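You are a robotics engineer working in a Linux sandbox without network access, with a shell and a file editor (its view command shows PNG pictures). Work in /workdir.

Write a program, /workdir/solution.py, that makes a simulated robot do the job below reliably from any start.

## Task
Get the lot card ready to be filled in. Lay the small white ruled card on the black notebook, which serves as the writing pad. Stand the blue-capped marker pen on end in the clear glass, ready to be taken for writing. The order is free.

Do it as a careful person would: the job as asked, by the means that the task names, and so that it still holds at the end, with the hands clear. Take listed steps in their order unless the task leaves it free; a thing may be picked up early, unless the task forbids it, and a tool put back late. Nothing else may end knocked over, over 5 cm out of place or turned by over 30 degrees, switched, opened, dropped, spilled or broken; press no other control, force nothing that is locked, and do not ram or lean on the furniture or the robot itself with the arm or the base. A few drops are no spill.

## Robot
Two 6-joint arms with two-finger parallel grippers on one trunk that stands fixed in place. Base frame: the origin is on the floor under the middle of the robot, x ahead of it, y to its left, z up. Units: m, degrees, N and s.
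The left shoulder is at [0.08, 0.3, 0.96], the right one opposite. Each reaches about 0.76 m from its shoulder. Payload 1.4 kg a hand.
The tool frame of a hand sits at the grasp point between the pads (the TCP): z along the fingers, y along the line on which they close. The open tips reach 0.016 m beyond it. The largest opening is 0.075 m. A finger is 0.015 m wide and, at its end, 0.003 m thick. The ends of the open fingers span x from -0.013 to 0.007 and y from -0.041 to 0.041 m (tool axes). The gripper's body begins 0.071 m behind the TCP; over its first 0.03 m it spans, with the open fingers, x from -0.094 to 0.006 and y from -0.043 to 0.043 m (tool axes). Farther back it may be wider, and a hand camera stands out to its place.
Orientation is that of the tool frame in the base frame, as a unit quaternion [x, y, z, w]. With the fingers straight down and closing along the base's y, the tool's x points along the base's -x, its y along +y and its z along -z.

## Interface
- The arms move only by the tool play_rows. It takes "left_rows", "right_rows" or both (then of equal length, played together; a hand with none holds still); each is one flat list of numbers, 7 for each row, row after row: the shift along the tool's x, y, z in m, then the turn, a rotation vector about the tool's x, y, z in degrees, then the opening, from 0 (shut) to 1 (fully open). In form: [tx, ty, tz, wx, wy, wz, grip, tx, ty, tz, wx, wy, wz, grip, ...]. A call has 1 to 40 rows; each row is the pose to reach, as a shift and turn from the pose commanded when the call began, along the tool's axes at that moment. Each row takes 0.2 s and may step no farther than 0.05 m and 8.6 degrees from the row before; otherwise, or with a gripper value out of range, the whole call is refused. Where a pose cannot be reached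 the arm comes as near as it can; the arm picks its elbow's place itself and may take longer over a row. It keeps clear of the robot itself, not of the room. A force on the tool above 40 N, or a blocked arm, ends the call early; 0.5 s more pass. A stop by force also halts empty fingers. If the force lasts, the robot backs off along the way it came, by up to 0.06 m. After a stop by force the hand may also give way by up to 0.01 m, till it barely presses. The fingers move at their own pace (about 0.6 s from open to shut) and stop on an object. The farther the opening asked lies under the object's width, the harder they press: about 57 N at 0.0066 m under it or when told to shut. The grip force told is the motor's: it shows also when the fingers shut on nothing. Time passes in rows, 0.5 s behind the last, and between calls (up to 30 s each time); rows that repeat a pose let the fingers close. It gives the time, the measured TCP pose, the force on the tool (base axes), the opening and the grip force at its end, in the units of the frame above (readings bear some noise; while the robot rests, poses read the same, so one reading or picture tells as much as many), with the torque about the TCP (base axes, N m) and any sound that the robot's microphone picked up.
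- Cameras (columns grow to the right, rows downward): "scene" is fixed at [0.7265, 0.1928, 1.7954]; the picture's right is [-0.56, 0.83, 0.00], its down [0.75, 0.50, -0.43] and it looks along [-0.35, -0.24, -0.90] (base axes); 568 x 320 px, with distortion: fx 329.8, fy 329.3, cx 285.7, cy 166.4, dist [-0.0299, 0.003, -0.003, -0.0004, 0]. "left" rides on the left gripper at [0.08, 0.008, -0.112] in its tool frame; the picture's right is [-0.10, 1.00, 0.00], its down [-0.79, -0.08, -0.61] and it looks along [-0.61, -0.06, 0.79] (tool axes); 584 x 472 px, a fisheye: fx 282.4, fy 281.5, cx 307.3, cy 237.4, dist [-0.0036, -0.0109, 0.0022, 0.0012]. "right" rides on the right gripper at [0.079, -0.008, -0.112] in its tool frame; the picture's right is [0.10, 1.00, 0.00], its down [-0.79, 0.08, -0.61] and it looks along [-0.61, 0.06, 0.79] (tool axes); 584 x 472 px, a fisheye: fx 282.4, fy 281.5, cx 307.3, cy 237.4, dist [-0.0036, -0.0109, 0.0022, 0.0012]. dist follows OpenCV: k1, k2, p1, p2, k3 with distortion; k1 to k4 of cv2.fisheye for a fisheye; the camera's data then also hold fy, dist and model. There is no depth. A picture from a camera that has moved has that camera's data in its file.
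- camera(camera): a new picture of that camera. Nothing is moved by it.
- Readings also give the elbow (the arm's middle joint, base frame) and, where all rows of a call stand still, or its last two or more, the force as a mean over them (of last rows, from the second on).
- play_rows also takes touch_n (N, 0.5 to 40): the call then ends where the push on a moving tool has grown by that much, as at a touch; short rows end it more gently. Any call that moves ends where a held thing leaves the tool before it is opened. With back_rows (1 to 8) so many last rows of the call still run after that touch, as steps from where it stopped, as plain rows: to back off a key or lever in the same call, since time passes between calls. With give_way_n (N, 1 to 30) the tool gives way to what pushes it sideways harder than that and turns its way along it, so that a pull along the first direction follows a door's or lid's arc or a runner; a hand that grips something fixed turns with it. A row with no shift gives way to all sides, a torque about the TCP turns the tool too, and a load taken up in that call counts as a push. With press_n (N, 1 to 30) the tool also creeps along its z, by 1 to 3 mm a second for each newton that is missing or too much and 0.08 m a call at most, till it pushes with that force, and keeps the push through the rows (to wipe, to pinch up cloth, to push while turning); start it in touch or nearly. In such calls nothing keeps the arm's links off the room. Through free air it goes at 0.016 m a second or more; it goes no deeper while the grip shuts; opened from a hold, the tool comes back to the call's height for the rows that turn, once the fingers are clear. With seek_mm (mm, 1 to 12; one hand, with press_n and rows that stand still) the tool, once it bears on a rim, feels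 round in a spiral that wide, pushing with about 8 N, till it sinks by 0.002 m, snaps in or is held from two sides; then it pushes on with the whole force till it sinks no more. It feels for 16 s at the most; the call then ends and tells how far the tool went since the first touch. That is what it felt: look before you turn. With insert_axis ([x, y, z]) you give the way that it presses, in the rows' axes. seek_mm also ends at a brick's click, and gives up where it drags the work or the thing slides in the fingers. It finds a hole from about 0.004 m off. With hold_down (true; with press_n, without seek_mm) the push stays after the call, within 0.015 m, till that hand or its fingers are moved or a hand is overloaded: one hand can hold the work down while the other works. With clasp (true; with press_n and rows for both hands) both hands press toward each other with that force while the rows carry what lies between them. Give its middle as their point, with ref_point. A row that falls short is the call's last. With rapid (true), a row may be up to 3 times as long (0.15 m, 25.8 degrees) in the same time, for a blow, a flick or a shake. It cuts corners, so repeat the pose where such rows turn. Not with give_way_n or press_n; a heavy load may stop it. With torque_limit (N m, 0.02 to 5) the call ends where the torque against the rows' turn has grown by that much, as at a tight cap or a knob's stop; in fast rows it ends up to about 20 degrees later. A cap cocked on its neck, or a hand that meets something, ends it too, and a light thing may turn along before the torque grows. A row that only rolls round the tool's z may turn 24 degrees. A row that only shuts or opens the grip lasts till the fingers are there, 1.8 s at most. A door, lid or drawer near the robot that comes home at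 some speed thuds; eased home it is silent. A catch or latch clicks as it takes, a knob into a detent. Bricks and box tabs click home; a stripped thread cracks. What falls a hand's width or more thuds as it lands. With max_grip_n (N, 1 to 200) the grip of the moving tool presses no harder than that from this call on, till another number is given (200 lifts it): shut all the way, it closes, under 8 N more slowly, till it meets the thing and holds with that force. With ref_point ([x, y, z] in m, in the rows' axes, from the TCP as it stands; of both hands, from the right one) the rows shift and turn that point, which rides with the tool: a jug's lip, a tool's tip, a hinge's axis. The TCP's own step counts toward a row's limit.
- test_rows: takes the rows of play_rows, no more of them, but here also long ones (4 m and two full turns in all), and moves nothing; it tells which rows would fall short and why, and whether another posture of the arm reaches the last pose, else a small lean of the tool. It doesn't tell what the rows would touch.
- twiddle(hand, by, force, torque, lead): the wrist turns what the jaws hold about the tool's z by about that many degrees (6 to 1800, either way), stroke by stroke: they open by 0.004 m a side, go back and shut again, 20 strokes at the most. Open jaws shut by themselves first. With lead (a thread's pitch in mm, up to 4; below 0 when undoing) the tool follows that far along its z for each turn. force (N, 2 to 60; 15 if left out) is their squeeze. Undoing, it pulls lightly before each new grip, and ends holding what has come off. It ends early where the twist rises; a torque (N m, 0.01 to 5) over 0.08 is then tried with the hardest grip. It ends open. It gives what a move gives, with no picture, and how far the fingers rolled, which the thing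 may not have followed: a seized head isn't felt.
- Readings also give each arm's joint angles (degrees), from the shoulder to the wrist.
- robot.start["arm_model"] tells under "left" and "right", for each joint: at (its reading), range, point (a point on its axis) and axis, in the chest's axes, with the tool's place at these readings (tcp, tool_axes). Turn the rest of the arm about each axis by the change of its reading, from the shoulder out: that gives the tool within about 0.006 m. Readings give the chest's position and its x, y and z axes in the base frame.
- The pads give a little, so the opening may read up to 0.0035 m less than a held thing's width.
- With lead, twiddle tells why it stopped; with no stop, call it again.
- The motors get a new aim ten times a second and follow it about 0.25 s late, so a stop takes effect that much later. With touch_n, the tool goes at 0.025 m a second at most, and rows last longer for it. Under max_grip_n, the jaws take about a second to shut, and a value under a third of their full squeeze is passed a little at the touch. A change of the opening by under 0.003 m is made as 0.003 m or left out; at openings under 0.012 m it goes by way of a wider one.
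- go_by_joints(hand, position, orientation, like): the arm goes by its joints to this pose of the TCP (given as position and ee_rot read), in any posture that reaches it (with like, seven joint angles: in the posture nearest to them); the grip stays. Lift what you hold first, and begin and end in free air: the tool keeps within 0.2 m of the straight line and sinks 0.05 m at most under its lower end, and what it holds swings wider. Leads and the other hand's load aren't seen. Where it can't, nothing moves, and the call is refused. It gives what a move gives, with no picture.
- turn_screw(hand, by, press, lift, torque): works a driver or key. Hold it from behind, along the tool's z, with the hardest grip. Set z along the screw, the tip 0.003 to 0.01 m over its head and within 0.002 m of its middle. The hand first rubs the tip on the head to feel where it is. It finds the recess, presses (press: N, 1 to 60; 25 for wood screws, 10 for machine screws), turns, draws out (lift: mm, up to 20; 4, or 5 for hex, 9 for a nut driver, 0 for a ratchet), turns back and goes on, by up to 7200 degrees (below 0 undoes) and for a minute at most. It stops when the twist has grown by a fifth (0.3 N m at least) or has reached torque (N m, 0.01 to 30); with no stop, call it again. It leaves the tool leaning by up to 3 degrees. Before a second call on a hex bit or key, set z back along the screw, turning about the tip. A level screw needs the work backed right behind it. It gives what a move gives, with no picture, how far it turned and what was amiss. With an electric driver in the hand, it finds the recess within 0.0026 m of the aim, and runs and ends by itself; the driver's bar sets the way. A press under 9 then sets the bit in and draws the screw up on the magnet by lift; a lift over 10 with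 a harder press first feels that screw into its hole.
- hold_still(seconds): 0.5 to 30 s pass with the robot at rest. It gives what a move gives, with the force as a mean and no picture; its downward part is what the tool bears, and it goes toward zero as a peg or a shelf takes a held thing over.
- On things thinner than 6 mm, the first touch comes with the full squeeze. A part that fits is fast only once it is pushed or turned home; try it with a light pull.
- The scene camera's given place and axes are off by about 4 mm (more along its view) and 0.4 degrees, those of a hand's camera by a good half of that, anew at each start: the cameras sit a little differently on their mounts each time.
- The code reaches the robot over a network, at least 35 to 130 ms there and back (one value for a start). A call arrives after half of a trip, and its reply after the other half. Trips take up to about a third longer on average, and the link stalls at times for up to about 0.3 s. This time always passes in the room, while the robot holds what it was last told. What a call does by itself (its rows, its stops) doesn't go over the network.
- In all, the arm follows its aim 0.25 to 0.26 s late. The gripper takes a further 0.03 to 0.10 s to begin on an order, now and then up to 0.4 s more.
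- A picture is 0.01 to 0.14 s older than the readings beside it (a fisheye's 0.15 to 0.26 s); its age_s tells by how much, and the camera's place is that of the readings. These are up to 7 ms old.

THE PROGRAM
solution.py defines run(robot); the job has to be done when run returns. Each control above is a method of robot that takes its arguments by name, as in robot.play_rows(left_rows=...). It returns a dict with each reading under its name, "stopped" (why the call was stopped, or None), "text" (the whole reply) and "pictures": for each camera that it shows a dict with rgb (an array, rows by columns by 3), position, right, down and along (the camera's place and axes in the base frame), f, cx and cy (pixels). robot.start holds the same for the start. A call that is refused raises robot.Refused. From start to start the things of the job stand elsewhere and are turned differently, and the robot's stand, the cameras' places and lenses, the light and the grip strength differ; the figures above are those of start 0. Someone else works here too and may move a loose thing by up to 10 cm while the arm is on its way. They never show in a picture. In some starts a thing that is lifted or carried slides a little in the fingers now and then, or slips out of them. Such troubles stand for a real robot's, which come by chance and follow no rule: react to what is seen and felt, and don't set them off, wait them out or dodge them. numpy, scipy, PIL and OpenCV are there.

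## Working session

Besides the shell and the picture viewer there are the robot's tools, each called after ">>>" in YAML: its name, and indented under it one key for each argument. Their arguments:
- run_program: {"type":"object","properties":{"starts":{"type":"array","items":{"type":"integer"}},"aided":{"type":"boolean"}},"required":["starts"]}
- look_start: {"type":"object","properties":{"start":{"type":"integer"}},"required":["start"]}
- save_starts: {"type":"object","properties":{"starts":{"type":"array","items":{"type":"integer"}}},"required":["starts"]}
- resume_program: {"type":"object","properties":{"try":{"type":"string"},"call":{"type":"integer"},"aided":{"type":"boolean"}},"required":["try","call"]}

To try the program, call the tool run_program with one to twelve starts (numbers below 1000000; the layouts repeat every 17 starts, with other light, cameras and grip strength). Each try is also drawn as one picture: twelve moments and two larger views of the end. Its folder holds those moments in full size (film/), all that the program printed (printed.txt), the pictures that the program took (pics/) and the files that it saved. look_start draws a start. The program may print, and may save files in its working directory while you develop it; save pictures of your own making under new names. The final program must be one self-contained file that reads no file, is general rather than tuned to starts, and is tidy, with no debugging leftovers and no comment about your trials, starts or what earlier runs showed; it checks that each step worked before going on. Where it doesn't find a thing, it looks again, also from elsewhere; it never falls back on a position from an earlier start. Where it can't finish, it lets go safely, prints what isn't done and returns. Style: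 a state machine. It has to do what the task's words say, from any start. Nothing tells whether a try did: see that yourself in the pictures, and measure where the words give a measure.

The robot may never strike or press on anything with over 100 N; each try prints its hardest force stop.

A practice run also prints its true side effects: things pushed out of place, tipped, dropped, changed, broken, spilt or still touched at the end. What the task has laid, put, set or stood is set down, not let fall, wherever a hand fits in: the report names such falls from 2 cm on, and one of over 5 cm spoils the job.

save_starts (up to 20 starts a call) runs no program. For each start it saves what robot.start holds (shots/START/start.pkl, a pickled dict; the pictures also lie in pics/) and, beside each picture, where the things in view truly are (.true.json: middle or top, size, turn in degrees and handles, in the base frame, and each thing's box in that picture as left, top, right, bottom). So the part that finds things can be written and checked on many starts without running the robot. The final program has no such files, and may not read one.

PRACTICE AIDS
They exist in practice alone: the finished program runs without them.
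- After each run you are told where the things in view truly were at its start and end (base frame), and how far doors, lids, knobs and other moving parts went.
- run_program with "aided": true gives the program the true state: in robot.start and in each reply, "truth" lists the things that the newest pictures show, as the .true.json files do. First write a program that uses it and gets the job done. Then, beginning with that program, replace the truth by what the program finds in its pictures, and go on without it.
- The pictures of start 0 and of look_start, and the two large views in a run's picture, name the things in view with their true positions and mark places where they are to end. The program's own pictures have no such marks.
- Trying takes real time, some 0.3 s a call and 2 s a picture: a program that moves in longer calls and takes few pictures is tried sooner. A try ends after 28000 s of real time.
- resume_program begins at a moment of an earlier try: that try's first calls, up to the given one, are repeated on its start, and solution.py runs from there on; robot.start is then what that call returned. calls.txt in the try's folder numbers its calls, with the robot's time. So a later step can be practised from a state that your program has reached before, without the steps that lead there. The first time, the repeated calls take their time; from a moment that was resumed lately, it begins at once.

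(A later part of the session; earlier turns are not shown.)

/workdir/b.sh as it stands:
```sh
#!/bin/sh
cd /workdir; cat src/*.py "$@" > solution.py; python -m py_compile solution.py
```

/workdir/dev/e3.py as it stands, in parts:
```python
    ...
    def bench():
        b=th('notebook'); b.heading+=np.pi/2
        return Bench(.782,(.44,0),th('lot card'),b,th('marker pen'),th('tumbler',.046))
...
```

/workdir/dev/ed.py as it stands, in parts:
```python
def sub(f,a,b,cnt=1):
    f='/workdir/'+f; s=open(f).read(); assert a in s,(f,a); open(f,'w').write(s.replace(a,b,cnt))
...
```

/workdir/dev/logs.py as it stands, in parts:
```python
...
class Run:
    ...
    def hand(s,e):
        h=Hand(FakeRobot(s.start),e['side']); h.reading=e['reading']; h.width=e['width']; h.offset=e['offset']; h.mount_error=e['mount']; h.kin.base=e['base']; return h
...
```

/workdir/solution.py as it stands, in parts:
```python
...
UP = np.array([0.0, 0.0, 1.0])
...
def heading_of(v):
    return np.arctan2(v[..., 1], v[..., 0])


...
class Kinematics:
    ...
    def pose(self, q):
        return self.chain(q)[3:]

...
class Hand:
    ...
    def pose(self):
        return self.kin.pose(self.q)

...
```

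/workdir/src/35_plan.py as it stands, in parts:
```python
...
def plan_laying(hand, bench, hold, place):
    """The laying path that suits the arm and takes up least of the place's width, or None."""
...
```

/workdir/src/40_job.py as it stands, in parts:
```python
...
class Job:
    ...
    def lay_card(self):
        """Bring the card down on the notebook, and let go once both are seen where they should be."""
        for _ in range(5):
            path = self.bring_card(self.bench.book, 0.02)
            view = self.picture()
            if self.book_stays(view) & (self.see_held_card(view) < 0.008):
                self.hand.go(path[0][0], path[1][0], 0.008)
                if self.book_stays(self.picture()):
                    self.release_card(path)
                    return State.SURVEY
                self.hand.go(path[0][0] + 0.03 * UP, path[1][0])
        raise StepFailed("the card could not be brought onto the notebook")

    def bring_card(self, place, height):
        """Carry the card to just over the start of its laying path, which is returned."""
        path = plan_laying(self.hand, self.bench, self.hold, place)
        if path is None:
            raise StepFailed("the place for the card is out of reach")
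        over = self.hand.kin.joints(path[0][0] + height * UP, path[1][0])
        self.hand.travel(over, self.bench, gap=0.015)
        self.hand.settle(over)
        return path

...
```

View /workdir/dev/lay128.png

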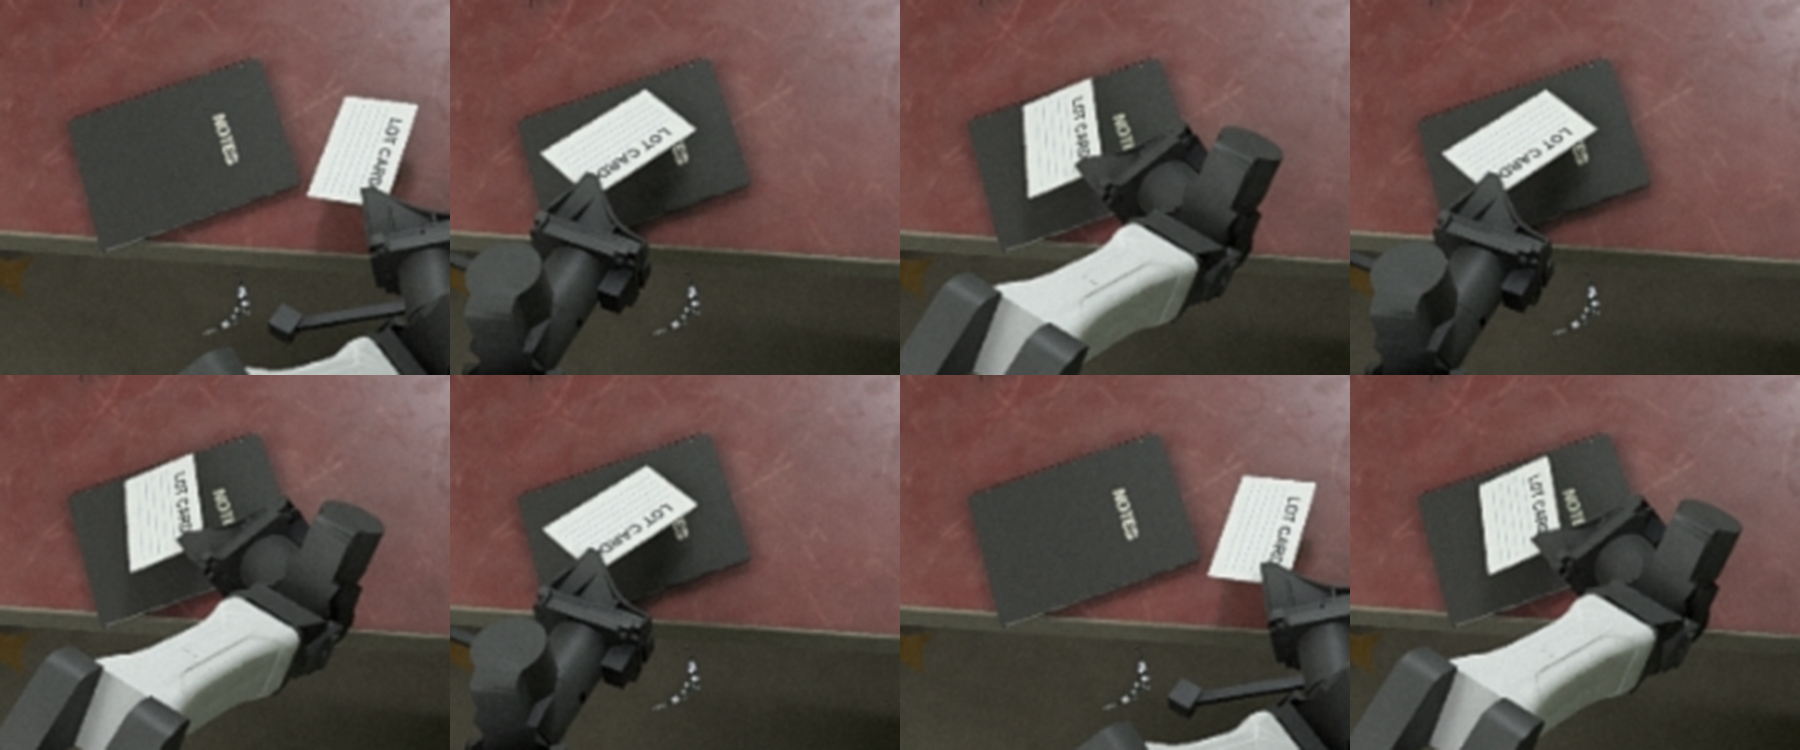

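```bash
cd /workdir && sed -n 1150,1188p solution.py; sed -n '/^def pose_cost/,/^def plan_standing/p' solution.py; sed -n '/^class Plan/,/^def card_rim/p' solution.py; grep -n "plan_laying\|bring_card" solution.py; grep -n "plan_laying\|bring_card" dev/*.py; sed -n '/    def now_holds/,/^$/p;/    def take_up/,/^$/p' solution.py
```

```text
            if cost < best[0] and (via is goal or level_distance(card.middle, via) > 0.015):
                best = cost, via, via is goal
    if best[1] is None:
        raise StepFailed("there is no place at the edge where the card can be taken")
    return best[1:]


def laying_path(hold, middle, heading):
    """Poses and openings that lay a held card with its middle on a point.

    The far edge touches down first; then the opening jaws lower the near edge on the lower finger."""
    way = along(heading)
    far = heel_of(hold)
    near = hold.middle[0] - card_reach(hold, hold.middle * [1, 0, 0], along(np.pi))
    heel = middle + rot(2, heading) @ [far - hold.middle[0] - LAY_CREEP, -hold.middle[1], 0]
    part = np.linspace(0, 1, 9)
    dip, opening = LAY_DIP + (LEAVE_DIP - LAY_DIP) * part, 0.03 * part
    last_slope = np.arcsin(np.clip(((TIP - near) * np.sin(LEAVE_DIP) + 0.002) / (far - near), 0, np.sin(LAY_DIP)))
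    edge = heel - (far - near) * (rot(2, heading) @ rot(1, LAY_DIP + (last_slope - LAY_DIP) * part))[..., 0]
    frame = pinch(heading, dip)
    p = edge - frame[..., 2] * near + frame[..., 1] * opening[:, None] / 2
    out = p[-1] - np.outer(np.linspace(0, 1, 6)[1:], way * (TIP - near + 0.012))
    return np.vstack([p, out]), np.vstack([frame, [frame[-1]] * 5]), np.r_[opening, [opening[-1]] * 5]


def plan_laying(hand, bench, hold, place):
    """The laying path that suits the arm and takes up least of the place's width, or None."""
    best, chosen = np.inf, None
    for heading in degrees(-30, 60, 5):
        p, frame, opening = laying_path(hold, place.middle, heading)
        width = np.abs(along(heading + hold.heading - place.heading)[1::-1]) @ CARD
        cost = pose_cost(hand, bench, p, frame, 0.003).mean() + 0.5 * (heading - 0.2) ** 2 + 50 * width
        if cost < best:
            best, chosen = cost, (p, frame, opening)
    return chosen


# ---------------------------------------------------------------- the job

def pose_cost(hand, bench, p, frame, gap, opening=None):
    """Strain of the arm at these poses; infinite out of reach or too near to something."""
    q = hand.kin.joints(p, frame)
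    cost = hand.strain(q)
    fine = np.isfinite(cost)
    cost[fine] += np.where(hand.clearance(q[fine], bench, opening) > gap, 0, np.inf)
    return cost


def plan_standing(hand, bench, hold):
class Plan:
    """A pose of the tool, what it costs, and how a thing taken there lies in the hand."""
    cost: float = np.inf
    p: np.ndarray = None
    frame: np.ndarray = None
    hold: object = None
    opening: float = 0.0

    @property
    def possible(self):
        return np.isfinite(self.cost)


def card_rim(card):
1175:def plan_laying(hand, bench, hold, place):
1628:            path = self.bring_card(self.bench.book, 0.02)
1638:    def bring_card(self, place, height):
1640:        path = plan_laying(self.hand, self.bench, self.hold, place)
1695:        path = self.bring_card(Thing(bench.raised(taken.middle + shifts[cost.argmin()], 0.0), taken.heading), 0.02)
dev/t_plan.py:15:    path=plan_laying(h,b,g.hold,b.book)
dev/t_rand.py:48:        step='lay'; path=plan_laying(L,b,g.hold,b.book)
dev/x_rare.py:20:    if x==.573: once(Job,'bring_card',lambda j,g,place,h: g(j,Thing(place.middle+along(place.heading+np.pi/2)*-.03+along(place.heading)*.02,place.heading),h))
dev/x_rare.py:29:    if x==.53: once(Job,'bring_card',lambda j,g,place,h: g(j,Thing(place.middle+[0,-.075,0],place.heading),h))
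    def take_up(self, grasp):
        """Note how a thing has been taken, or with None that the hand is empty."""
        self.grasp = grasp
        self.now_holds(grasp and grasp.hold)

    def now_holds(self, hold):
        self.hold, self.hand.load = hold, load_of(hold)
```

```bash
cd /workdir && cp solution.py dev/solution_038.py && grep -l "def plan_laying" src/*.py && sed -n '/^def plan_standing/,/^def plan_marker_grasp/p' solution.py; sed -n '/    def stand_marker/,/    def slide_card/p' solution.py; cat dev/ed.py; sed -n 1,40p dev/x_rare.py | cut -c1-200
```

```text
src/35_plan.py
def plan_standing(hand, bench, hold):
    """How to stand a held marker on the floor of the glass, as upright as the arm allows."""
    heading, side_lean, fore_lean = grid(degrees(-180, 175, 5), degrees(-6, 6, 6),
                                         np.radians([0, -5, 5, -10, 10, -16, 16]))
    frame = rot(2, heading) @ rot(0, side_lean) @ rot(1, fore_lean + np.pi - np.arctan2(hold.way[0], hold.way[2]))
    shaft = -frame @ hold.way
    floor = bench.glass.middle - (GLASS_HEIGHT - GLASS_FLOOR) * (UP + shaft * [0.5, 0.5, 0])
    p = floor - frame @ hold.foot
    q = hand.kin.joints(p, frame)
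    cost = hand.strain(q) + 60 * (side_lean ** 2 + fore_lean ** 2)
    fine = np.isfinite(cost)
    p, frame, shaft, cost = p[fine], frame[fine], shaft[fine], cost[fine]
    if not fine.any():
        return Plan()
    fingers = p[:, None] + hand.FINGER[:, :3] @ np.swapaxes(frame, 1, 2) - bench.glass.middle
    from_rim = np.hypot(np.hypot(fingers[..., 0], fingers[..., 1]) - GLASS_RADIUS, np.maximum(fingers[..., 2], 0))
    cost += 400 * np.maximum(0.01 - (from_rim - hand.FINGER[:, 3]).min(1), 0)
    cost += pose_cost(hand, bench, p, frame, 0.012) + pose_cost(hand, bench, p + OVER_GLASS * shaft, frame, 0.03)
    best = cost.argmin()
    return Plan(cost[best], p[best], frame[best], hold)


def plan_marker_grasp(hand, bench):
    def stand_marker(self):
        """Turn the marker upright over the glass, make sure of both, and set it on the floor of the glass."""
        bench, hand = self.bench, self.hand
        looked_again, blocked = False, 0
        for _ in range(6):
            plan = plan_standing(hand, bench, self.hold)
            if not plan.possible:
                raise StepFailed("the glass is out of reach with this hold")
            shaft = -plan.frame @ plan.hold.way
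            over = hand.kin.joints(plan.p + OVER_GLASS * shaft, plan.frame)
            hand.travel(over, bench, step=0.025, gap=0.02)
            hand.settle(over, 0.003)
            view = self.picture(hand)
            slid = self.see_marker(view)
            stays = self.glass_stays(view)
            if stays is False or (stays is None and not looked_again):
                self.locate("glass")
                looked_again = True
            elif slid < 0.008:
                if self.lower_marker(plan, shaft):
                    bench.marker_stands = True
                    self.release(0.04, 0.07 * shaft)
                    return State.INSPECT_GLASS
                before = bench.glass.middle
                self.locate("glass")
                blocked += level_distance(bench.glass.middle, before) < 0.02
                if blocked > 1:
                    break
        raise StepFailed("the marker could not be brought into the glass")

    def lower_marker(self, plan, shaft):
        """Lower the marker till its foot bears on the floor of the glass; else take it out again."""
        hand = self.hand
        self.way_out = OVER_GLASS * shaft
        for height in (GLASS_HEIGHT - GLASS_FLOOR - 0.015, 0.02, 0.002, -0.004, -0.01, -0.016, -0.022, -0.028):
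            hand.go(plan.p + height * shaft, plan.frame, 0.015)
            reached = (hand.pose[0] - plan.p) @ shaft
            bears = reached > height + max(0.004, 0.12 * height)
            if bears:
                break
        if not self.holds_marker():
            raise StepFailed("the marker has slipped out of the fingers")
        if bears and reached < 0.028 and self.glass_stays(self.picture(hand)) is not False:
            return True
        hand.go(plan.p + OVER_GLASS * shaft, plan.frame)
        self.way_out = None
        return False

    # ---- the card

    def slide_card(self):
def sub(f,a,b,cnt=1):
    f='/workdir/'+f; s=open(f).read(); assert a in s,(f,a); open(f,'w').write(s.replace(a,b,cnt))
def between(f,a,b,new):
    f='/workdir/'+f; s=open(f).read(); i=s.index(a); j=s.index(b,i) if b else len(s); open(f,'w').write(s[:i]+new+s[j:])

# ---- exercises for seldom used paths, chosen by layout
_run=run
def run(robot):
    x=round([o for o in robot.start['truth'] if o['name']=='lot card'][0]['centre'][0],3)
    def once(cls,name,f):
        g=getattr(cls,name)
        def h(self,*a,**k):
            setattr(cls,name,g); return f(self,g,*a,**k)
        setattr(cls,name,h)
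    def blind(names,n):
        f=Job.find
        def g(j,name,view,*a): return None if name in names and view.hand is None and j.visits[State.SURVEY]<=n else f(j,name,view,*a)
        Job.find=g
    def fail(j,g,*a): raise StepFailed('test')
    if x==.613: blind(('glass',),99)
    if x==.483: blind(('card','book'),1)
    if x==.56: blind(('marker',),99)
    if x==.588: once(Job,'lay_card',fail)
    if x==.573: once(Job,'bring_card',lambda j,g,place,h: g(j,Thing(place.middle+along(place.heading+np.pi/2)*-.03+along(place.heading)*.02,place.heading),h))
    if x==.611:
        def drop(j,g,*a):
            h=j.hand; p,F=h.pose; h.go(p+[.04,.08,0],F); h.grip(.03); h.go(p+[0,.08,.03],F); h.grip(0.); return g(j,*a)
        once(Job,'lay_card',drop)
    if x==.535:
        def drop(j,g,plan,shaft):
            j.hand.go(plan.p+.04*shaft,plan.frame); j.hand.grip(.04); j.hand.go(plan.p+.12*shaft,plan.frame); j.hand.grip(0.); j.way_out=.02*UP; raise StepFailed('test')
        once(Job,'lower_marker',drop)
    if x==.53: once(Job,'bring_card',lambda j,g,place,h: g(j,Thing(place.middle+[0,-.075,0],place.heading),h))
    _run(robot)
```

```bash
cd /workdir && PYTHONPATH=dev python - <<'E'
from ed import sub
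sub('src/35_plan.py','''def plan_laying(hand, bench, hold, place):
    """The laying path that suits the arm and takes up least of the place's width, or None."""
    best, chosen = np.inf, None
''','''def plan_laying(hand, bench, hold, place, arrived=False):
    """The laying path that suits the arm and takes up least of the place's width, or None.

    A hand that has arrived there keeps near its heading, so that it does not swing between two equal choices."""
    usual, weight = (heading_of(hand.pose[1][:, 2]), 5.0) if arrived else (0.2, 0.5)
    best, chosen = np.inf, None
''')
sub('src/35_plan.py','''+ 0.5 * (heading - 0.2) ** 2 + 50 * width''','''+ weight * (heading - usual) ** 2 + 50 * width''')
sub('src/40_job.py','''        for _ in range(5):
            path = self.bring_card(self.bench.book, 0.02)
''','''        for attempt in range(5):
            path = self.bring_card(self.bench.book, arrived=attempt > 0)
''')
sub('src/40_job.py','''    def bring_card(self, place, height):''','''    def bring_card(self, place, arrived=False):''')
sub('src/40_job.py','''plan_laying(self.hand, self.bench, self.hold, place)''','''plan_laying(self.hand, self.bench, self.hold, place, arrived)''')
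sub('src/40_job.py','''path[0][0] + height * UP, path[1][0])
        self.hand.travel''','''path[0][0] + 0.02 * UP, path[1][0])
        self.hand.travel''')
sub('src/40_job.py','''0.0), taken.heading), 0.02)''','''0.0), taken.heading))''')
E
./b.sh; diff dev/solution_038.py solution.py; awk 'length>120' solution.py; python -c "import solution"; sed -n '/^def pinch/,/^$/p' solution.py
```

```text
1175,1176c1175,1179
< def plan_laying(hand, bench, hold, place):
<     """The laying path that suits the arm and takes up least of the place's width, or None."""
---
> def plan_laying(hand, bench, hold, place, arrived=False):
>     """The laying path that suits the arm and takes up least of the place's width, or None.
> 
>     A hand that has arrived there keeps near its heading, so that it does not swing between two equal choices."""
>     usual, weight = (heading_of(hand.pose[1][:, 2]), 5.0) if arrived else (0.2, 0.5)
1181c1184
<         cost = pose_cost(hand, bench, p, frame, 0.003).mean() + 0.5 * (heading - 0.2) ** 2 + 50 * width
---
>         cost = pose_cost(hand, bench, p, frame, 0.003).mean() + weight * (heading - usual) ** 2 + 50 * width
1627,1628c1630,1631
<         for _ in range(5):
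<             path = self.bring_card(self.bench.book, 0.02)
---
>         for attempt in range(5):
>             path = self.bring_card(self.bench.book, arrived=attempt > 0)
1638c1641
<     def bring_card(self, place, height):
---
>     def bring_card(self, place, arrived=False):
1640c1643
<         path = plan_laying(self.hand, self.bench, self.hold, place)
---
>         path = plan_laying(self.hand, self.bench, self.hold, place, arrived)
1643c1646
<         over = self.hand.kin.joints(path[0][0] + height * UP, path[1][0])
---
>         over = self.hand.kin.joints(path[0][0] + 0.02 * UP, path[1][0])
1695c1698
<         path = self.bring_card(Thing(bench.raised(taken.middle + shifts[cost.argmin()], 0.0), taken.heading), 0.02)
---
>         path = self.bring_card(Thing(bench.raised(taken.middle + shifts[cost.argmin()], 0.0), taken.heading))
def pinch(heading, dip):
    """Tool frame with one finger over the other, pointing ahead and dipping below the level."""
    return rot(2, heading) @ rot(1, dip) @ PLATE.T
```

>>> run_program:
  starts: [128]

```text
start 128: the program ran to its end; ended at 169 s after 93 calls; force stops 0; side effects: none; picture: runs/039_start128/film.png
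truly, at the start (base frame, m): lot card middle [0.622, 0.055, 0.783], turned 170.0 degrees; notebook middle [0.54, 0.295, 0.788], turned -156.0 degrees; marker pen middle [0.574, -0.126, 0.791], turned 125.0 degrees; tumbler middle [0.49, -0.295, 0.828], turned -132.0 degrees; paper offcut middle [0.763, 0.318, 0.787], turned -89.0 degrees; paper offcut middle [0.752, 0.373, 0.785], turned -90.0 degrees; paper offcut middle [0.773, 0.38, 0.787], turned -90.0 degrees; long paper trimming middle [0.786, 0.36, 0.792], its own corners [[0.718, 0.416, 0.79], [0.75, 0.37, 0.796], [0.86, 0.31, 0.785], [0.729, 0.425, 0.789]], 100% lying open; paper offcut middle [0.796, 0.295, 0.785], turned -86.0 degrees; paper offcut middle [0.77, 0.416, 0.809], turned -99.0 degrees; paper offcut middle [0.801, 0.337, 0.787], turned -90.0 degrees; paper offcut middle [0.784, 0.374, 0.789], turned -89.0 degrees; paper offcut middle [0.766, 0.429, 0.784], turned -90.0 degrees; large carrier bag middle [0.575, -0.657, 0.782], its own corners [[0.455, -0.5, 0.782], [0.455, -0.82, 0.782], [0.695, -0.82, 0.782], [0.695, -0.5, 0.784]], 100% lying open
truly, at the end (base frame, m): lot card middle [0.54, 0.29, 0.796], turned 146.0 degrees; notebook middle [0.54, 0.295, 0.788], turned -156.0 degrees; marker pen middle [0.49, -0.293, 0.861], turned -48.0 degrees; tumbler middle [0.49, -0.295, 0.828], turned -132.0 degrees; large carrier bag middle [0.575, -0.657, 0.782], its own corners [[0.455, -0.5, 0.782], [0.455, -0.82, 0.782], [0.695, -0.82, 0.782], [0.695, -0.5, 0.784]], 100% lying open; kitchen scale middle [0.58, 0.84, 0.791], turned -90.0 degrees
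truly, parts that move: kitchen scale tare button slides from 0 (shut) to 2 (open) mm: -0 at the start, -0 to -0 on the way, -0 at the end
```

```bash
cd /workdir && tail -16 runs/039_start128/calls.txt | tr '\n' ';'; echo; ls runs/039_start128/pics | grep scene.png | tail -6; python - <<'E'
from PIL import Image
import glob
f=sorted(glob.glob('/workdir/runs/039_start128/pics/*_scene.png'))[-5:]
W=Image.new('RGB',(1500,250))
for i,n in enumerate(f): W.paste(Image.open(n).crop((100,110,280,260)).resize((300,250),Image.LANCZOS),(i*300,0))
W.save('/workdir/dev/lay128.png')
E
```

```text
78 139.1 s play_rows;79 141.1 s play_rows;80 143.6 s play_rows;81 145.0 s play_rows;82 147.5 s play_rows;83 147.6 s camera;84 150.5 s play_rows;85 150.6 s camera;86 152.1 s play_rows;87 152.2 s camera;88 154.1 s play_rows;89 154.2 s camera;90 161.4 s play_rows;91 163.1 s play_rows;92 168.9 s play_rows;93 168.9 s camera;
076_scene.png
102_scene.png
104_scene.png
106_scene.png
108_scene.png
113_scene.png
```

View /workdir/dev/lay128.png

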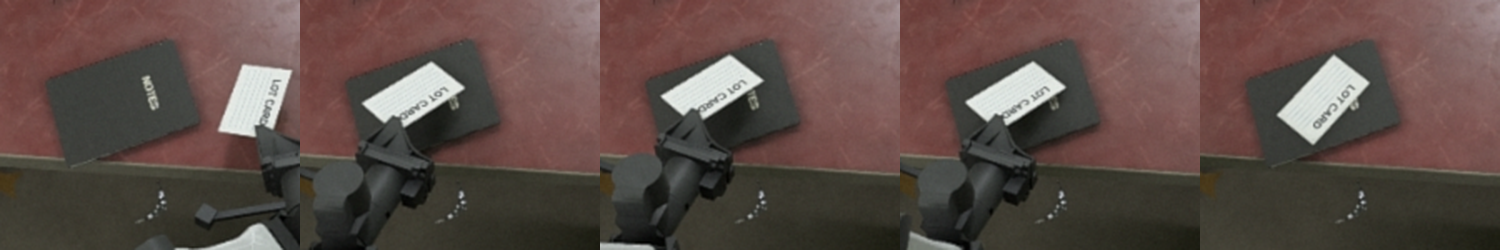

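>>> run_program:
  starts: [131,132,133,134,135,136,137,138,139,140,141,142]

```text
start 131: the program ran to its end; ended at 185 s after 96 calls; force stops 0; side effects: none; picture: runs/040_start131/film.png
truly, at the start (base frame, m): lot card middle [0.624, -0.043, 0.783], turned -52.0 degrees; notebook middle [0.634, 0.215, 0.788], turned 104.0 degrees; marker pen middle [0.639, -0.217, 0.791], turned -167.0 degrees; tumbler middle [0.687, -0.338, 0.828], turned -14.0 degrees; paper offcut middle [0.802, 0.323, 0.785], turned -90.0 degrees; paper offcut middle [0.813, 0.268, 0.787], turned -89.0 degrees; paper offcut middle [0.823, 0.33, 0.787], turned -90.0 degrees; paper offcut middle [0.82, 0.366, 0.809], turned -99.0 degrees; paper offcut middle [0.816, 0.379, 0.784], turned -90.0 degrees; long paper trimming middle [0.836, 0.31, 0.792], its own corners [[0.768, 0.366, 0.79], [0.8, 0.32, 0.796], [0.91, 0.26, 0.785], [0.779, 0.375, 0.789]], 100% lying open
truly, at the end (base frame, m): lot card middle [0.623, 0.226, 0.796], turned -14.0 degrees; notebook middle [0.633, 0.214, 0.788], turned 104.0 degrees; marker pen middle [0.676, -0.333, 0.853], turned 161.0 degrees; tumbler middle [0.687, -0.338, 0.828], turned -14.0 degrees; kitchen scale tare button middle [0.544, 0.735, 0.801], slid to -0.0 (shut 0.0, open 0.002); large carrier bag middle [0.625, -0.707, 0.782], its own corners [[0.505, -0.55, 0.782], [0.505, -0.87, 0.782], [0.745, -0.87, 0.782], [0.745, -0.55, 0.784]], 100% lying open; kitchen scale middle [0.63, 0.79, 0.791], turned -90.0 degrees
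truly, parts that move: kitchen scale tare button slides from 0 (shut) to 2 (open) mm: -0 at the start, -0 to -0 on the way, -0 at the end
SLIDE_CARD: the fingertip is not on the card

start 132: the program ran to its end; ended at 172 s after 94 calls; force stops 0; side effects: none; picture: runs/040_start132/film.png
truly, at the start (base frame, m): lot card middle [0.534, 0.05, 0.783], turned -37.0 degrees; notebook middle [0.522, 0.384, 0.788], turned -87.0 degrees; marker pen middle [0.509, -0.053, 0.791], turned -18.0 degrees; tumbler middle [0.586, -0.307, 0.828], turned -11.0 degrees; paper offcut middle [0.763, 0.318, 0.787], turned -89.0 degrees; paper offcut middle [0.752, 0.373, 0.785], turned -90.0 degrees; paper offcut middle [0.773, 0.38, 0.787], turned -90.0 degrees; long paper trimming middle [0.786, 0.36, 0.792], its own corners [[0.718, 0.416, 0.79], [0.75, 0.37, 0.796], [0.86, 0.31, 0.785], [0.729, 0.425, 0.789]], 100% lying open; paper offcut middle [0.77, 0.416, 0.809], turned -99.0 degrees; paper offcut middle [0.796, 0.295, 0.785], turned -86.0 degrees; paper offcut middle [0.801, 0.337, 0.787], turned -90.0 degrees; paper offcut middle [0.784, 0.374, 0.789], turned -89.0 degrees; paper offcut middle [0.766, 0.429, 0.784], turned -90.0 degrees; large carrier bag middle [0.575, -0.657, 0.782], its own corners [[0.455, -0.5, 0.782], [0.455, -0.82, 0.782], [0.695, -0.82, 0.782], [0.695, -0.5, 0.784]], 100% lying open
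truly, at the end (base frame, m): lot card middle [0.518, 0.39, 0.796], turned -5.0 degrees; notebook middle [0.52, 0.382, 0.788], turned -87.0 degrees; marker pen middle [0.583, -0.305, 0.861], turned 61.0 degrees; tumbler middle [0.586, -0.307, 0.828], turned -11.0 degrees; large carrier bag middle [0.575, -0.657, 0.782], its own corners [[0.455, -0.5, 0.782], [0.455, -0.82, 0.782], [0.695, -0.82, 0.782], [0.695, -0.5, 0.784]], 100% lying open
truly, parts that move: kitchen scale tare button slides from 0 (shut) to 2 (open) mm: -0 at the start, -0 to -0 on the way, -0 at the end
SLIDE_CARD: the fingertip is not on the card

start 133: the program ran to its end; ended at 163 s after 90 calls; force stops 0; side effects: none; picture: runs/040_start133/film.png
truly, at the start (base frame, m): lot card middle [0.595, 0.105, 0.783], turned -132.0 degrees; notebook middle [0.612, 0.33, 0.788], turned 161.0 degrees; marker pen middle [0.542, -0.132, 0.791], turned 93.0 degrees; tumbler middle [0.623, -0.21, 0.828], turned 126.0 degrees; paper offcut middle [0.802, 0.373, 0.785], turned -90.0 degrees; paper offcut middle [0.813, 0.318, 0.787], turned -89.0 degrees; large carrier bag middle [0.625, -0.657, 0.782], its own corners [[0.505, -0.5, 0.782], [0.505, -0.82, 0.782], [0.745, -0.82, 0.782], [0.745, -0.5, 0.784]], 100% lying open; paper offcut middle [0.823, 0.38, 0.787], turned -90.0 degrees
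truly, at the end (base frame, m): lot card middle [0.612, 0.33, 0.796], turned -108.0 degrees; notebook middle [0.611, 0.329, 0.788], turned 161.0 degrees; marker pen middle [0.622, -0.211, 0.861], turned -33.0 degrees; tumbler middle [0.623, -0.21, 0.828], turned 126.0 degrees; large carrier bag middle [0.625, -0.657, 0.782], its own corners [[0.505, -0.5, 0.782], [0.505, -0.82, 0.782], [0.745, -0.82, 0.782], [0.745, -0.5, 0.784]], 100% lying open
truly, parts that move: kitchen scale tare button slides from 0 (shut) to 2 (open) mm: -0 at the start, -0 to -0 on the way, -0 at the end

start 134: the program ran to its end; ended at 192 s after 108 calls; force stops 0; side effects: none; picture: runs/040_start134/film.png
truly, at the start (base frame, m): lot card middle [0.614, 0.179, 0.783], turned 4.0 degrees; notebook middle [0.514, 0.345, 0.788], turned 174.0 degrees; marker pen middle [0.512, -0.122, 0.791], turned 171.0 degrees; tumbler middle [0.596, -0.272, 0.828], turned 10.0 degrees; large carrier bag middle [0.575, -0.607, 0.782], its own corners [[0.455, -0.45, 0.782], [0.455, -0.77, 0.782], [0.695, -0.77, 0.782], [0.695, -0.45, 0.784]], 100% lying open; paper offcut middle [0.763, 0.368, 0.787], turned -89.0 degrees; paper offcut middle [0.752, 0.423, 0.785], turned -90.0 degrees; paper offcut middle [0.796, 0.345, 0.785], turned -86.0 degrees; paper offcut middle [0.773, 0.43, 0.787], turned -90.0 degrees; long paper trimming middle [0.786, 0.41, 0.792], its own corners [[0.718, 0.466, 0.79], [0.75, 0.42, 0.796], [0.86, 0.36, 0.785], [0.729, 0.475, 0.789]], 100% lying open; paper offcut middle [0.801, 0.387, 0.787], turned -90.0 degrees; paper offcut middle [0.784, 0.424, 0.789], turned -89.0 degrees; paper offcut middle [0.77, 0.466, 0.809], turned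 -99.0 degrees; paper offcut middle [0.766, 0.479, 0.784], turned -90.0 degrees
truly, at the end (base frame, m): lot card middle [0.52, 0.347, 0.796], turned -4.0 degrees; notebook middle [0.514, 0.345, 0.788], turned 174.0 degrees; marker pen middle [0.584, -0.292, 0.86], turned -117.0 degrees; tumbler middle [0.596, -0.272, 0.828], turned 10.0 degrees; large carrier bag middle [0.575, -0.607, 0.782], its own corners [[0.455, -0.45, 0.782], [0.455, -0.77, 0.782], [0.695, -0.77, 0.782], [0.695, -0.45, 0.784]], 100% lying open
TAKE_MARKER: right hand: stopped in row 8 (right hand): the held thing left the tool; the commanded pose is now the measured one

start 135: the program ran to its end; ended at 156 s after 85 calls; force stops 0; side effects: none; picture: runs/040_start135/film.png
truly, at the start (base frame, m): lot card middle [0.488, 0.077, 0.783], turned 82.0 degrees; notebook middle [0.57, 0.288, 0.788], turned -176.0 degrees; marker pen middle [0.519, -0.077, 0.791], turned -62.0 degrees; tumbler middle [0.597, -0.375, 0.828], turned 10.0 degrees; paper offcut middle [0.752, 0.323, 0.785], turned -90.0 degrees; paper offcut middle [0.763, 0.268, 0.787], turned -89.0 degrees; paper offcut middle [0.773, 0.33, 0.787], turned -90.0 degrees; paper offcut middle [0.77, 0.366, 0.809], turned -99.0 degrees; long paper trimming middle [0.786, 0.31, 0.792], its own corners [[0.718, 0.366, 0.79], [0.75, 0.32, 0.796], [0.86, 0.26, 0.785], [0.729, 0.375, 0.789]], 100% lying open; paper offcut middle [0.766, 0.379, 0.784], turned -90.0 degrees; paper offcut middle [0.784, 0.324, 0.789], turned -89.0 degrees; paper offcut middle [0.801, 0.287, 0.787], turned -90.0 degrees; paper offcut middle [0.796, 0.245, 0.785], turned -86.0 degrees
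truly, at the end (base frame, m): lot card middle [0.573, 0.284, 0.796], turned 100.0 degrees; notebook middle [0.57, 0.288, 0.788], turned -176.0 degrees; marker pen middle [0.597, -0.375, 0.861], turned -61.0 degrees; tumbler middle [0.597, -0.375, 0.828], turned 10.0 degrees; kitchen scale tare button middle [0.494, 0.735, 0.801], slid to -0.0 (shut 0.0, open 0.002); large carrier bag middle [0.575, -0.707, 0.782], its own corners [[0.455, -0.55, 0.782], [0.455, -0.87, 0.782], [0.695, -0.87, 0.782], [0.695, -0.55, 0.784]], 100% lying open; kitchen scale middle [0.58, 0.79, 0.791], turned -90.0 degrees
truly, parts that move: kitchen scale tare button slides from 0 (shut) to 2 (open) mm: -0 at the start, -0 to -0 on the way, -0 at the end

start 136: the program ran to its end; ended at 173 s after 101 calls; force stops 0; side effects: none; picture: runs/040_start136/film.png
truly, at the start (base frame, m): lot card middle [0.613, 0.03, 0.783], turned -113.0 degrees; notebook middle [0.554, 0.275, 0.788], turned -164.0 degrees; marker pen middle [0.516, -0.134, 0.791], turned -109.0 degrees; tumbler middle [0.481, -0.27, 0.828], turned 128.0 degrees; paper offcut middle [0.752, 0.273, 0.785], turned -90.0 degrees; paper offcut middle [0.763, 0.218, 0.787], turned -89.0 degrees; paper offcut middle [0.773, 0.28, 0.787], turned -90.0 degrees; paper offcut middle [0.77, 0.316, 0.809], turned -99.0 degrees; paper offcut middle [0.766, 0.329, 0.784], turned -90.0 degrees; long paper trimming middle [0.786, 0.26, 0.792], its own corners [[0.718, 0.316, 0.79], [0.75, 0.27, 0.796], [0.86, 0.21, 0.785], [0.729, 0.325, 0.789]], 100% lying open; paper offcut middle [0.784, 0.274, 0.789], turned -89.0 degrees; kitchen scale tare button middle [0.494, 0.685, 0.801], slid to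 -0.0 (shut 0.0, open 0.002); paper offcut middle [0.801, 0.237, 0.787], turned -90.0 degrees; paper offcut middle [0.796, 0.195, 0.785], turned -86.0 degrees
truly, at the end (base frame, m): lot card middle [0.552, 0.274, 0.796], turned -71.0 degrees; notebook middle [0.554, 0.275, 0.788], turned -164.0 degrees; marker pen middle [0.476, -0.265, 0.861], turned -11.0 degrees; tumbler middle [0.481, -0.27, 0.828], turned 128.0 degrees; kitchen scale tare button middle [0.494, 0.685, 0.801], slid to -0.0 (shut 0.0, open 0.002); kitchen scale middle [0.58, 0.74, 0.791], turned -90.0 degrees; large carrier bag middle [0.575, -0.757, 0.782], its own corners [[0.455, -0.6, 0.782], [0.455, -0.92, 0.782], [0.695, -0.92, 0.782], [0.695, -0.6, 0.784]], 100% lying open
truly, parts that move: kitchen scale tare button slides from 0 (shut) to 2 (open) mm: -0 at the start, -0 to -0 on the way, -0 at the end

start 137: the program ran to its end; ended at 208 s after 103 calls; force stops 0; side effects: none; picture: runs/040_start137/film.png
truly, at the start (base frame, m): lot card middle [0.483, 0.039, 0.783], turned -90.0 degrees; notebook middle [0.532, 0.235, 0.788], turned 63.0 degrees; marker pen middle [0.522, -0.194, 0.791], turned 140.0 degrees; tumbler middle [0.642, -0.141, 0.828], turned -91.0 degrees; paper offcut middle [0.763, 0.318, 0.787], turned -89.0 degrees; paper offcut middle [0.752, 0.373, 0.785], turned -90.0 degrees; paper offcut middle [0.773, 0.38, 0.787], turned -90.0 degrees; long paper trimming middle [0.786, 0.36, 0.792], its own corners [[0.718, 0.416, 0.79], [0.75, 0.37, 0.796], [0.86, 0.31, 0.785], [0.729, 0.425, 0.789]], 100% lying open; paper offcut middle [0.796, 0.295, 0.785], turned -86.0 degrees; paper offcut middle [0.77, 0.416, 0.809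], turned -99.0 degrees; paper offcut middle [0.801, 0.337, 0.787], turned -90.0 degrees; paper offcut middle [0.784, 0.374, 0.789], turned -89.0 degrees; paper offcut middle [0.766, 0.429, 0.784], turned -90.0 degrees; large carrier bag middle [0.575, -0.657, 0.782], its own corners [[0.455, -0.5, 0.782], [0.455, -0.82, 0.782], [0.695, -0.82, 0.782], [0.695, -0.5, 0.784]], 100% lying open
truly, at the end (base frame, m): lot card middle [0.535, 0.236, 0.796], turned -41.0 degrees; notebook middle [0.532, 0.235, 0.788], turned 63.0 degrees; marker pen middle [0.647, -0.14, 0.861], turned 52.0 degrees; tumbler middle [0.642, -0.141, 0.828], turned -91.0 degrees; kitchen scale tare button middle [0.494, 0.785, 0.801], slid to -0.0 (shut 0.0, open 0.002); large carrier bag middle [0.575, -0.657, 0.782], its own corners [[0.455, -0.5, 0.782], [0.455, -0.82, 0.782], [0.695, -0.82, 0.782], [0.695, -0.5, 0.784]], 100% lying open; kitchen scale middle [0.58, 0.84, 0.791], turned -90.0 degrees
truly, parts that move: kitchen scale tare button slides from 0 (shut) to 2 (open) mm: -0 at the start, -0 to -0 on the way, -0 at the end
STAND_MARKER: the marker has swung down in the fingers

start 138: the program ran to its end; ended at 154 s after 84 calls; force stops 0; side effects: none; picture: runs/040_start138/film.png
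truly, at the start (base frame, m): lot card middle [0.56, 0.13, 0.783], turned 168.0 degrees; notebook middle [0.552, 0.385, 0.788], turned -153.0 degrees; marker pen middle [0.559, -0.2, 0.791], turned -39.0 degrees; tumbler middle [0.56, -0.365, 0.828], turned -72.0 degrees; paper offcut middle [0.763, 0.318, 0.787], turned -89.0 degrees; paper offcut middle [0.752, 0.373, 0.785], turned -90.0 degrees; paper offcut middle [0.773, 0.38, 0.787], turned -90.0 degrees; long paper trimming middle [0.786, 0.36, 0.792], its own corners [[0.718, 0.416, 0.79], [0.75, 0.37, 0.796], [0.86, 0.31, 0.785], [0.729, 0.425, 0.789]], 100% lying open; paper offcut middle [0.796, 0.295, 0.785], turned -86.0 degrees; paper offcut middle [0.77, 0.416, 0.809], turned -99.0 degrees; paper offcut middle [0.801, 0.337, 0.787], turned -90.0 degrees; paper offcut middle [0.784, 0.374, 0.789], turned -89.0 degrees; paper offcut middle [0.766, 0.429, 0.784], turned -90.0 degrees; large carrier bag middle [0.575, -0.657, 0.782], its own corners [[0.455, -0.5, 0.782], [0.455, -0.82, 0.782], [0.695, -0.82, 0.782], [0.695, -0.5, 0.784]], 100% lying open
truly, at the end (base frame, m): lot card middle [0.553, 0.386, 0.796], turned 151.0 degrees; notebook middle [0.552, 0.385, 0.788], turned -153.0 degrees; marker pen middle [0.556, -0.367, 0.861], turned 58.0 degrees; tumbler middle [0.56, -0.365, 0.828], turned -72.0 degrees; large carrier bag middle [0.575, -0.657, 0.782], its own corners [[0.455, -0.5, 0.782], [0.455, -0.82, 0.782], [0.695, -0.82, 0.782], [0.695, -0.5, 0.784]], 100% lying open
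truly, parts that move: kitchen scale tare button slides from 0 (shut) to 2 (open) mm: -0 at the start, -0 to -0 on the way, -0 at the end

start 139: the program ran to its end; ended at 186 s after 104 calls; force stops 0; side effects: none; picture: runs/040_start139/film.png
truly, at the start (base frame, m): lot card middle [0.588, 0.018, 0.783], turned 21.0 degrees; notebook middle [0.57, 0.29, 0.788], turned 174.0 degrees; marker pen middle [0.635, -0.192, 0.791], turned -78.0 degrees; tumbler middle [0.559, -0.382, 0.828], turned -100.0 degrees; paper offcut middle [0.763, 0.318, 0.787], turned -89.0 degrees; paper offcut middle [0.752, 0.373, 0.785], turned -90.0 degrees; paper offcut middle [0.773, 0.38, 0.787], turned -90.0 degrees; long paper trimming middle [0.786, 0.36, 0.792], its own corners [[0.718, 0.416, 0.79], [0.75, 0.37, 0.796], [0.86, 0.31, 0.785], [0.729, 0.425, 0.789]], 100% lying open; paper offcut middle [0.796, 0.295, 0.785], turned -86.0 degrees; paper offcut middle [0.77, 0.416, 0.809], turned -99.0 degrees; paper offcut middle [0.801, 0.337, 0.787], turned -90.0 degrees; large carrier bag middle [0.575, -0.657, 0.782], its own corners [[0.455, -0.5, 0.782], [0.455, -0.82, 0.782], [0.695, -0.82, 0.782], [0.695, -0.5, 0.784]], 100% lying open; paper offcut middle [0.784, 0.374, 0.789], turned -89.0 degrees; paper offcut middle [0.766, 0.429, 0.784], turned -90.0 degrees
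truly, at the end (base frame, m): lot card middle [0.566, 0.294, 0.796], turned 76.0 degrees; notebook middle [0.57, 0.29, 0.788], turned 174.0 degrees; marker pen middle [0.56, -0.38, 0.861], turned -24.0 degrees; tumbler middle [0.559, -0.382, 0.828], turned -100.0 degrees; large carrier bag middle [0.575, -0.657, 0.782], its own corners [[0.455, -0.5, 0.782], [0.455, -0.82, 0.782], [0.695, -0.82, 0.782], [0.695, -0.5, 0.784]], 100% lying open; kitchen scale middle [0.58, 0.84, 0.791], turned -90.0 degrees
truly, parts that move: kitchen scale tare button slides from 0 (shut) to 2 (open) mm: -0 at the start, -0 to -0 on the way, -0 at the end
TAKE_MARKER: the fingers are not at the end of the marker

start 140: the program ran to its end; ended at 165 s after 95 calls; force stops 0; side effects: none; picture: runs/040_start140/film.png
truly, at the start (base frame, m): lot card middle [0.573, 0.104, 0.783], turned 77.0 degrees; notebook middle [0.539, 0.405, 0.788], turned -171.0 degrees; marker pen middle [0.584, -0.124, 0.791], turned -97.0 degrees; tumbler middle [0.515, -0.385, 0.828], turned -62.0 degrees; paper offcut middle [0.763, 0.318, 0.787], turned -89.0 degrees; paper offcut middle [0.752, 0.373, 0.785], turned -90.0 degrees; paper offcut middle [0.773, 0.38, 0.787], turned -90.0 degrees; long paper trimming middle [0.786, 0.36, 0.792], its own corners [[0.718, 0.416, 0.79], [0.75, 0.37, 0.796], [0.86, 0.31, 0.785], [0.729, 0.425, 0.789]], 100% lying open; paper offcut middle [0.796, 0.295, 0.785], turned -86.0 degrees; paper offcut middle [0.77, 0.416, 0.809], turned -99.0 degrees; paper offcut middle [0.801, 0.337, 0.787], turned -90.0 degrees; paper offcut middle [0.784, 0.374, 0.789], turned -89.0 degrees; paper offcut middle [0.766, 0.429, 0.784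], turned -90.0 degrees; large carrier bag middle [0.575, -0.657, 0.782], its own corners [[0.455, -0.5, 0.782], [0.455, -0.82, 0.782], [0.695, -0.82, 0.782], [0.695, -0.5, 0.784]], 100% lying open
truly, at the end (base frame, m): lot card middle [0.544, 0.403, 0.796], turned 103.0 degrees; notebook middle [0.539, 0.405, 0.788], turned -171.0 degrees; marker pen middle [0.581, -0.362, 0.854], turned -65.0 degrees; tumbler middle [0.577, -0.351, 0.828], turned -65.0 degrees; large carrier bag middle [0.575, -0.657, 0.782], its own corners [[0.455, -0.5, 0.782], [0.455, -0.82, 0.782], [0.695, -0.82, 0.782], [0.695, -0.5, 0.784]], 100% lying open; kitchen scale middle [0.58, 0.84, 0.791], turned -90.0 degrees
truly, parts that move: kitchen scale tare button slides from 0 (shut) to 2 (open) mm: -0 at the start, -0 to -0 on the way, -0 at the end

start 141: the program ran to its end; ended at 182 s after 100 calls; force stops 0; side effects: none; picture: runs/040_start141/film.png
truly, at the start (base frame, m): lot card middle [0.611, -0.053, 0.783], turned 146.0 degrees; notebook middle [0.548, 0.281, 0.788], turned -23.0 degrees; marker pen middle [0.527, -0.145, 0.791], turned -175.0 degrees; tumbler middle [0.631, -0.337, 0.828], turned -127.0 degrees; paper offcut middle [0.752, 0.273, 0.785], turned -90.0 degrees; paper offcut middle [0.763, 0.218, 0.787], turned -89.0 degrees; paper offcut middle [0.773, 0.28, 0.787], turned -90.0 degrees; paper offcut middle [0.77, 0.316, 0.809], turned -99.0 degrees; paper offcut middle [0.766, 0.329, 0.784], turned -90.0 degrees; long paper trimming middle [0.786, 0.26, 0.792], its own corners [[0.718, 0.316, 0.79], [0.75, 0.27, 0.796], [0.86, 0.21, 0.785], [0.729, 0.325, 0.789]], 100% lying open; paper offcut middle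 [0.784, 0.274, 0.789], turned -89.0 degrees; kitchen scale tare button middle [0.494, 0.685, 0.801], slid to -0.0 (shut 0.0, open 0.002); paper offcut middle [0.801, 0.237, 0.787], turned -90.0 degrees; paper offcut middle [0.796, 0.195, 0.785], turned -86.0 degrees
truly, at the end (base frame, m): lot card middle [0.547, 0.281, 0.796], turned 157.0 degrees; notebook middle [0.548, 0.281, 0.788], turned -23.0 degrees; marker pen middle [0.611, -0.328, 0.861], turned 129.0 degrees; tumbler middle [0.631, -0.337, 0.828], turned -127.0 degrees; large carrier bag middle [0.575, -0.757, 0.782], its own corners [[0.455, -0.6, 0.782], [0.455, -0.92, 0.782], [0.695, -0.92, 0.782], [0.695, -0.6, 0.784]], 100% lying open
truly, parts that move: kitchen scale tare button slides from 0 (shut) to 2 (open) mm: -0 at the start, -0 to -0 on the way, -0 at the end

start 142: the program ran to its end; ended at 158 s after 87 calls; force stops 0; side effects: none; picture: runs/040_start142/film.png
truly, at the start (base frame, m): lot card middle [0.535, 0.047, 0.783], turned -179.0 degrees; notebook middle [0.566, 0.231, 0.788], turned 28.0 degrees; marker pen middle [0.501, -0.11, 0.791], turned 159.0 degrees; tumbler middle [0.602, -0.264, 0.828], turned 170.0 degrees; paper offcut middle [0.763, 0.318, 0.787], turned -89.0 degrees; paper offcut middle [0.752, 0.373, 0.785], turned -90.0 degrees; paper offcut middle [0.773, 0.38, 0.787], turned -90.0 degrees; long paper trimming middle [0.786, 0.36, 0.792], its own corners [[0.718, 0.416, 0.79], [0.75, 0.37, 0.796], [0.86, 0.31, 0.785], [0.729, 0.425, 0.789]], 100% lying open; paper offcut middle [0.796, 0.295, 0.785], turned -86.0 degrees; paper offcut middle [0.77, 0.416, 0.809], turned -99.0 degrees; paper offcut middle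 [0.801, 0.337, 0.787], turned -90.0 degrees; paper offcut middle [0.784, 0.374, 0.789], turned -89.0 degrees; paper offcut middle [0.766, 0.429, 0.784], turned -90.0 degrees; large carrier bag middle [0.575, -0.657, 0.782], its own corners [[0.455, -0.5, 0.782], [0.455, -0.82, 0.782], [0.695, -0.82, 0.782], [0.695, -0.5, 0.784]], 100% lying open
truly, at the end (base frame, m): lot card middle [0.565, 0.23, 0.796], turned -151.0 degrees; notebook middle [0.566, 0.231, 0.788], turned 28.0 degrees; marker pen middle [0.594, -0.283, 0.858], turned -114.0 degrees; tumbler middle [0.602, -0.264, 0.828], turned 170.0 degrees; large carrier bag middle [0.575, -0.657, 0.782], its own corners [[0.455, -0.5, 0.782], [0.455, -0.82, 0.782], [0.695, -0.82, 0.782], [0.695, -0.5, 0.784]], 100% lying open
```

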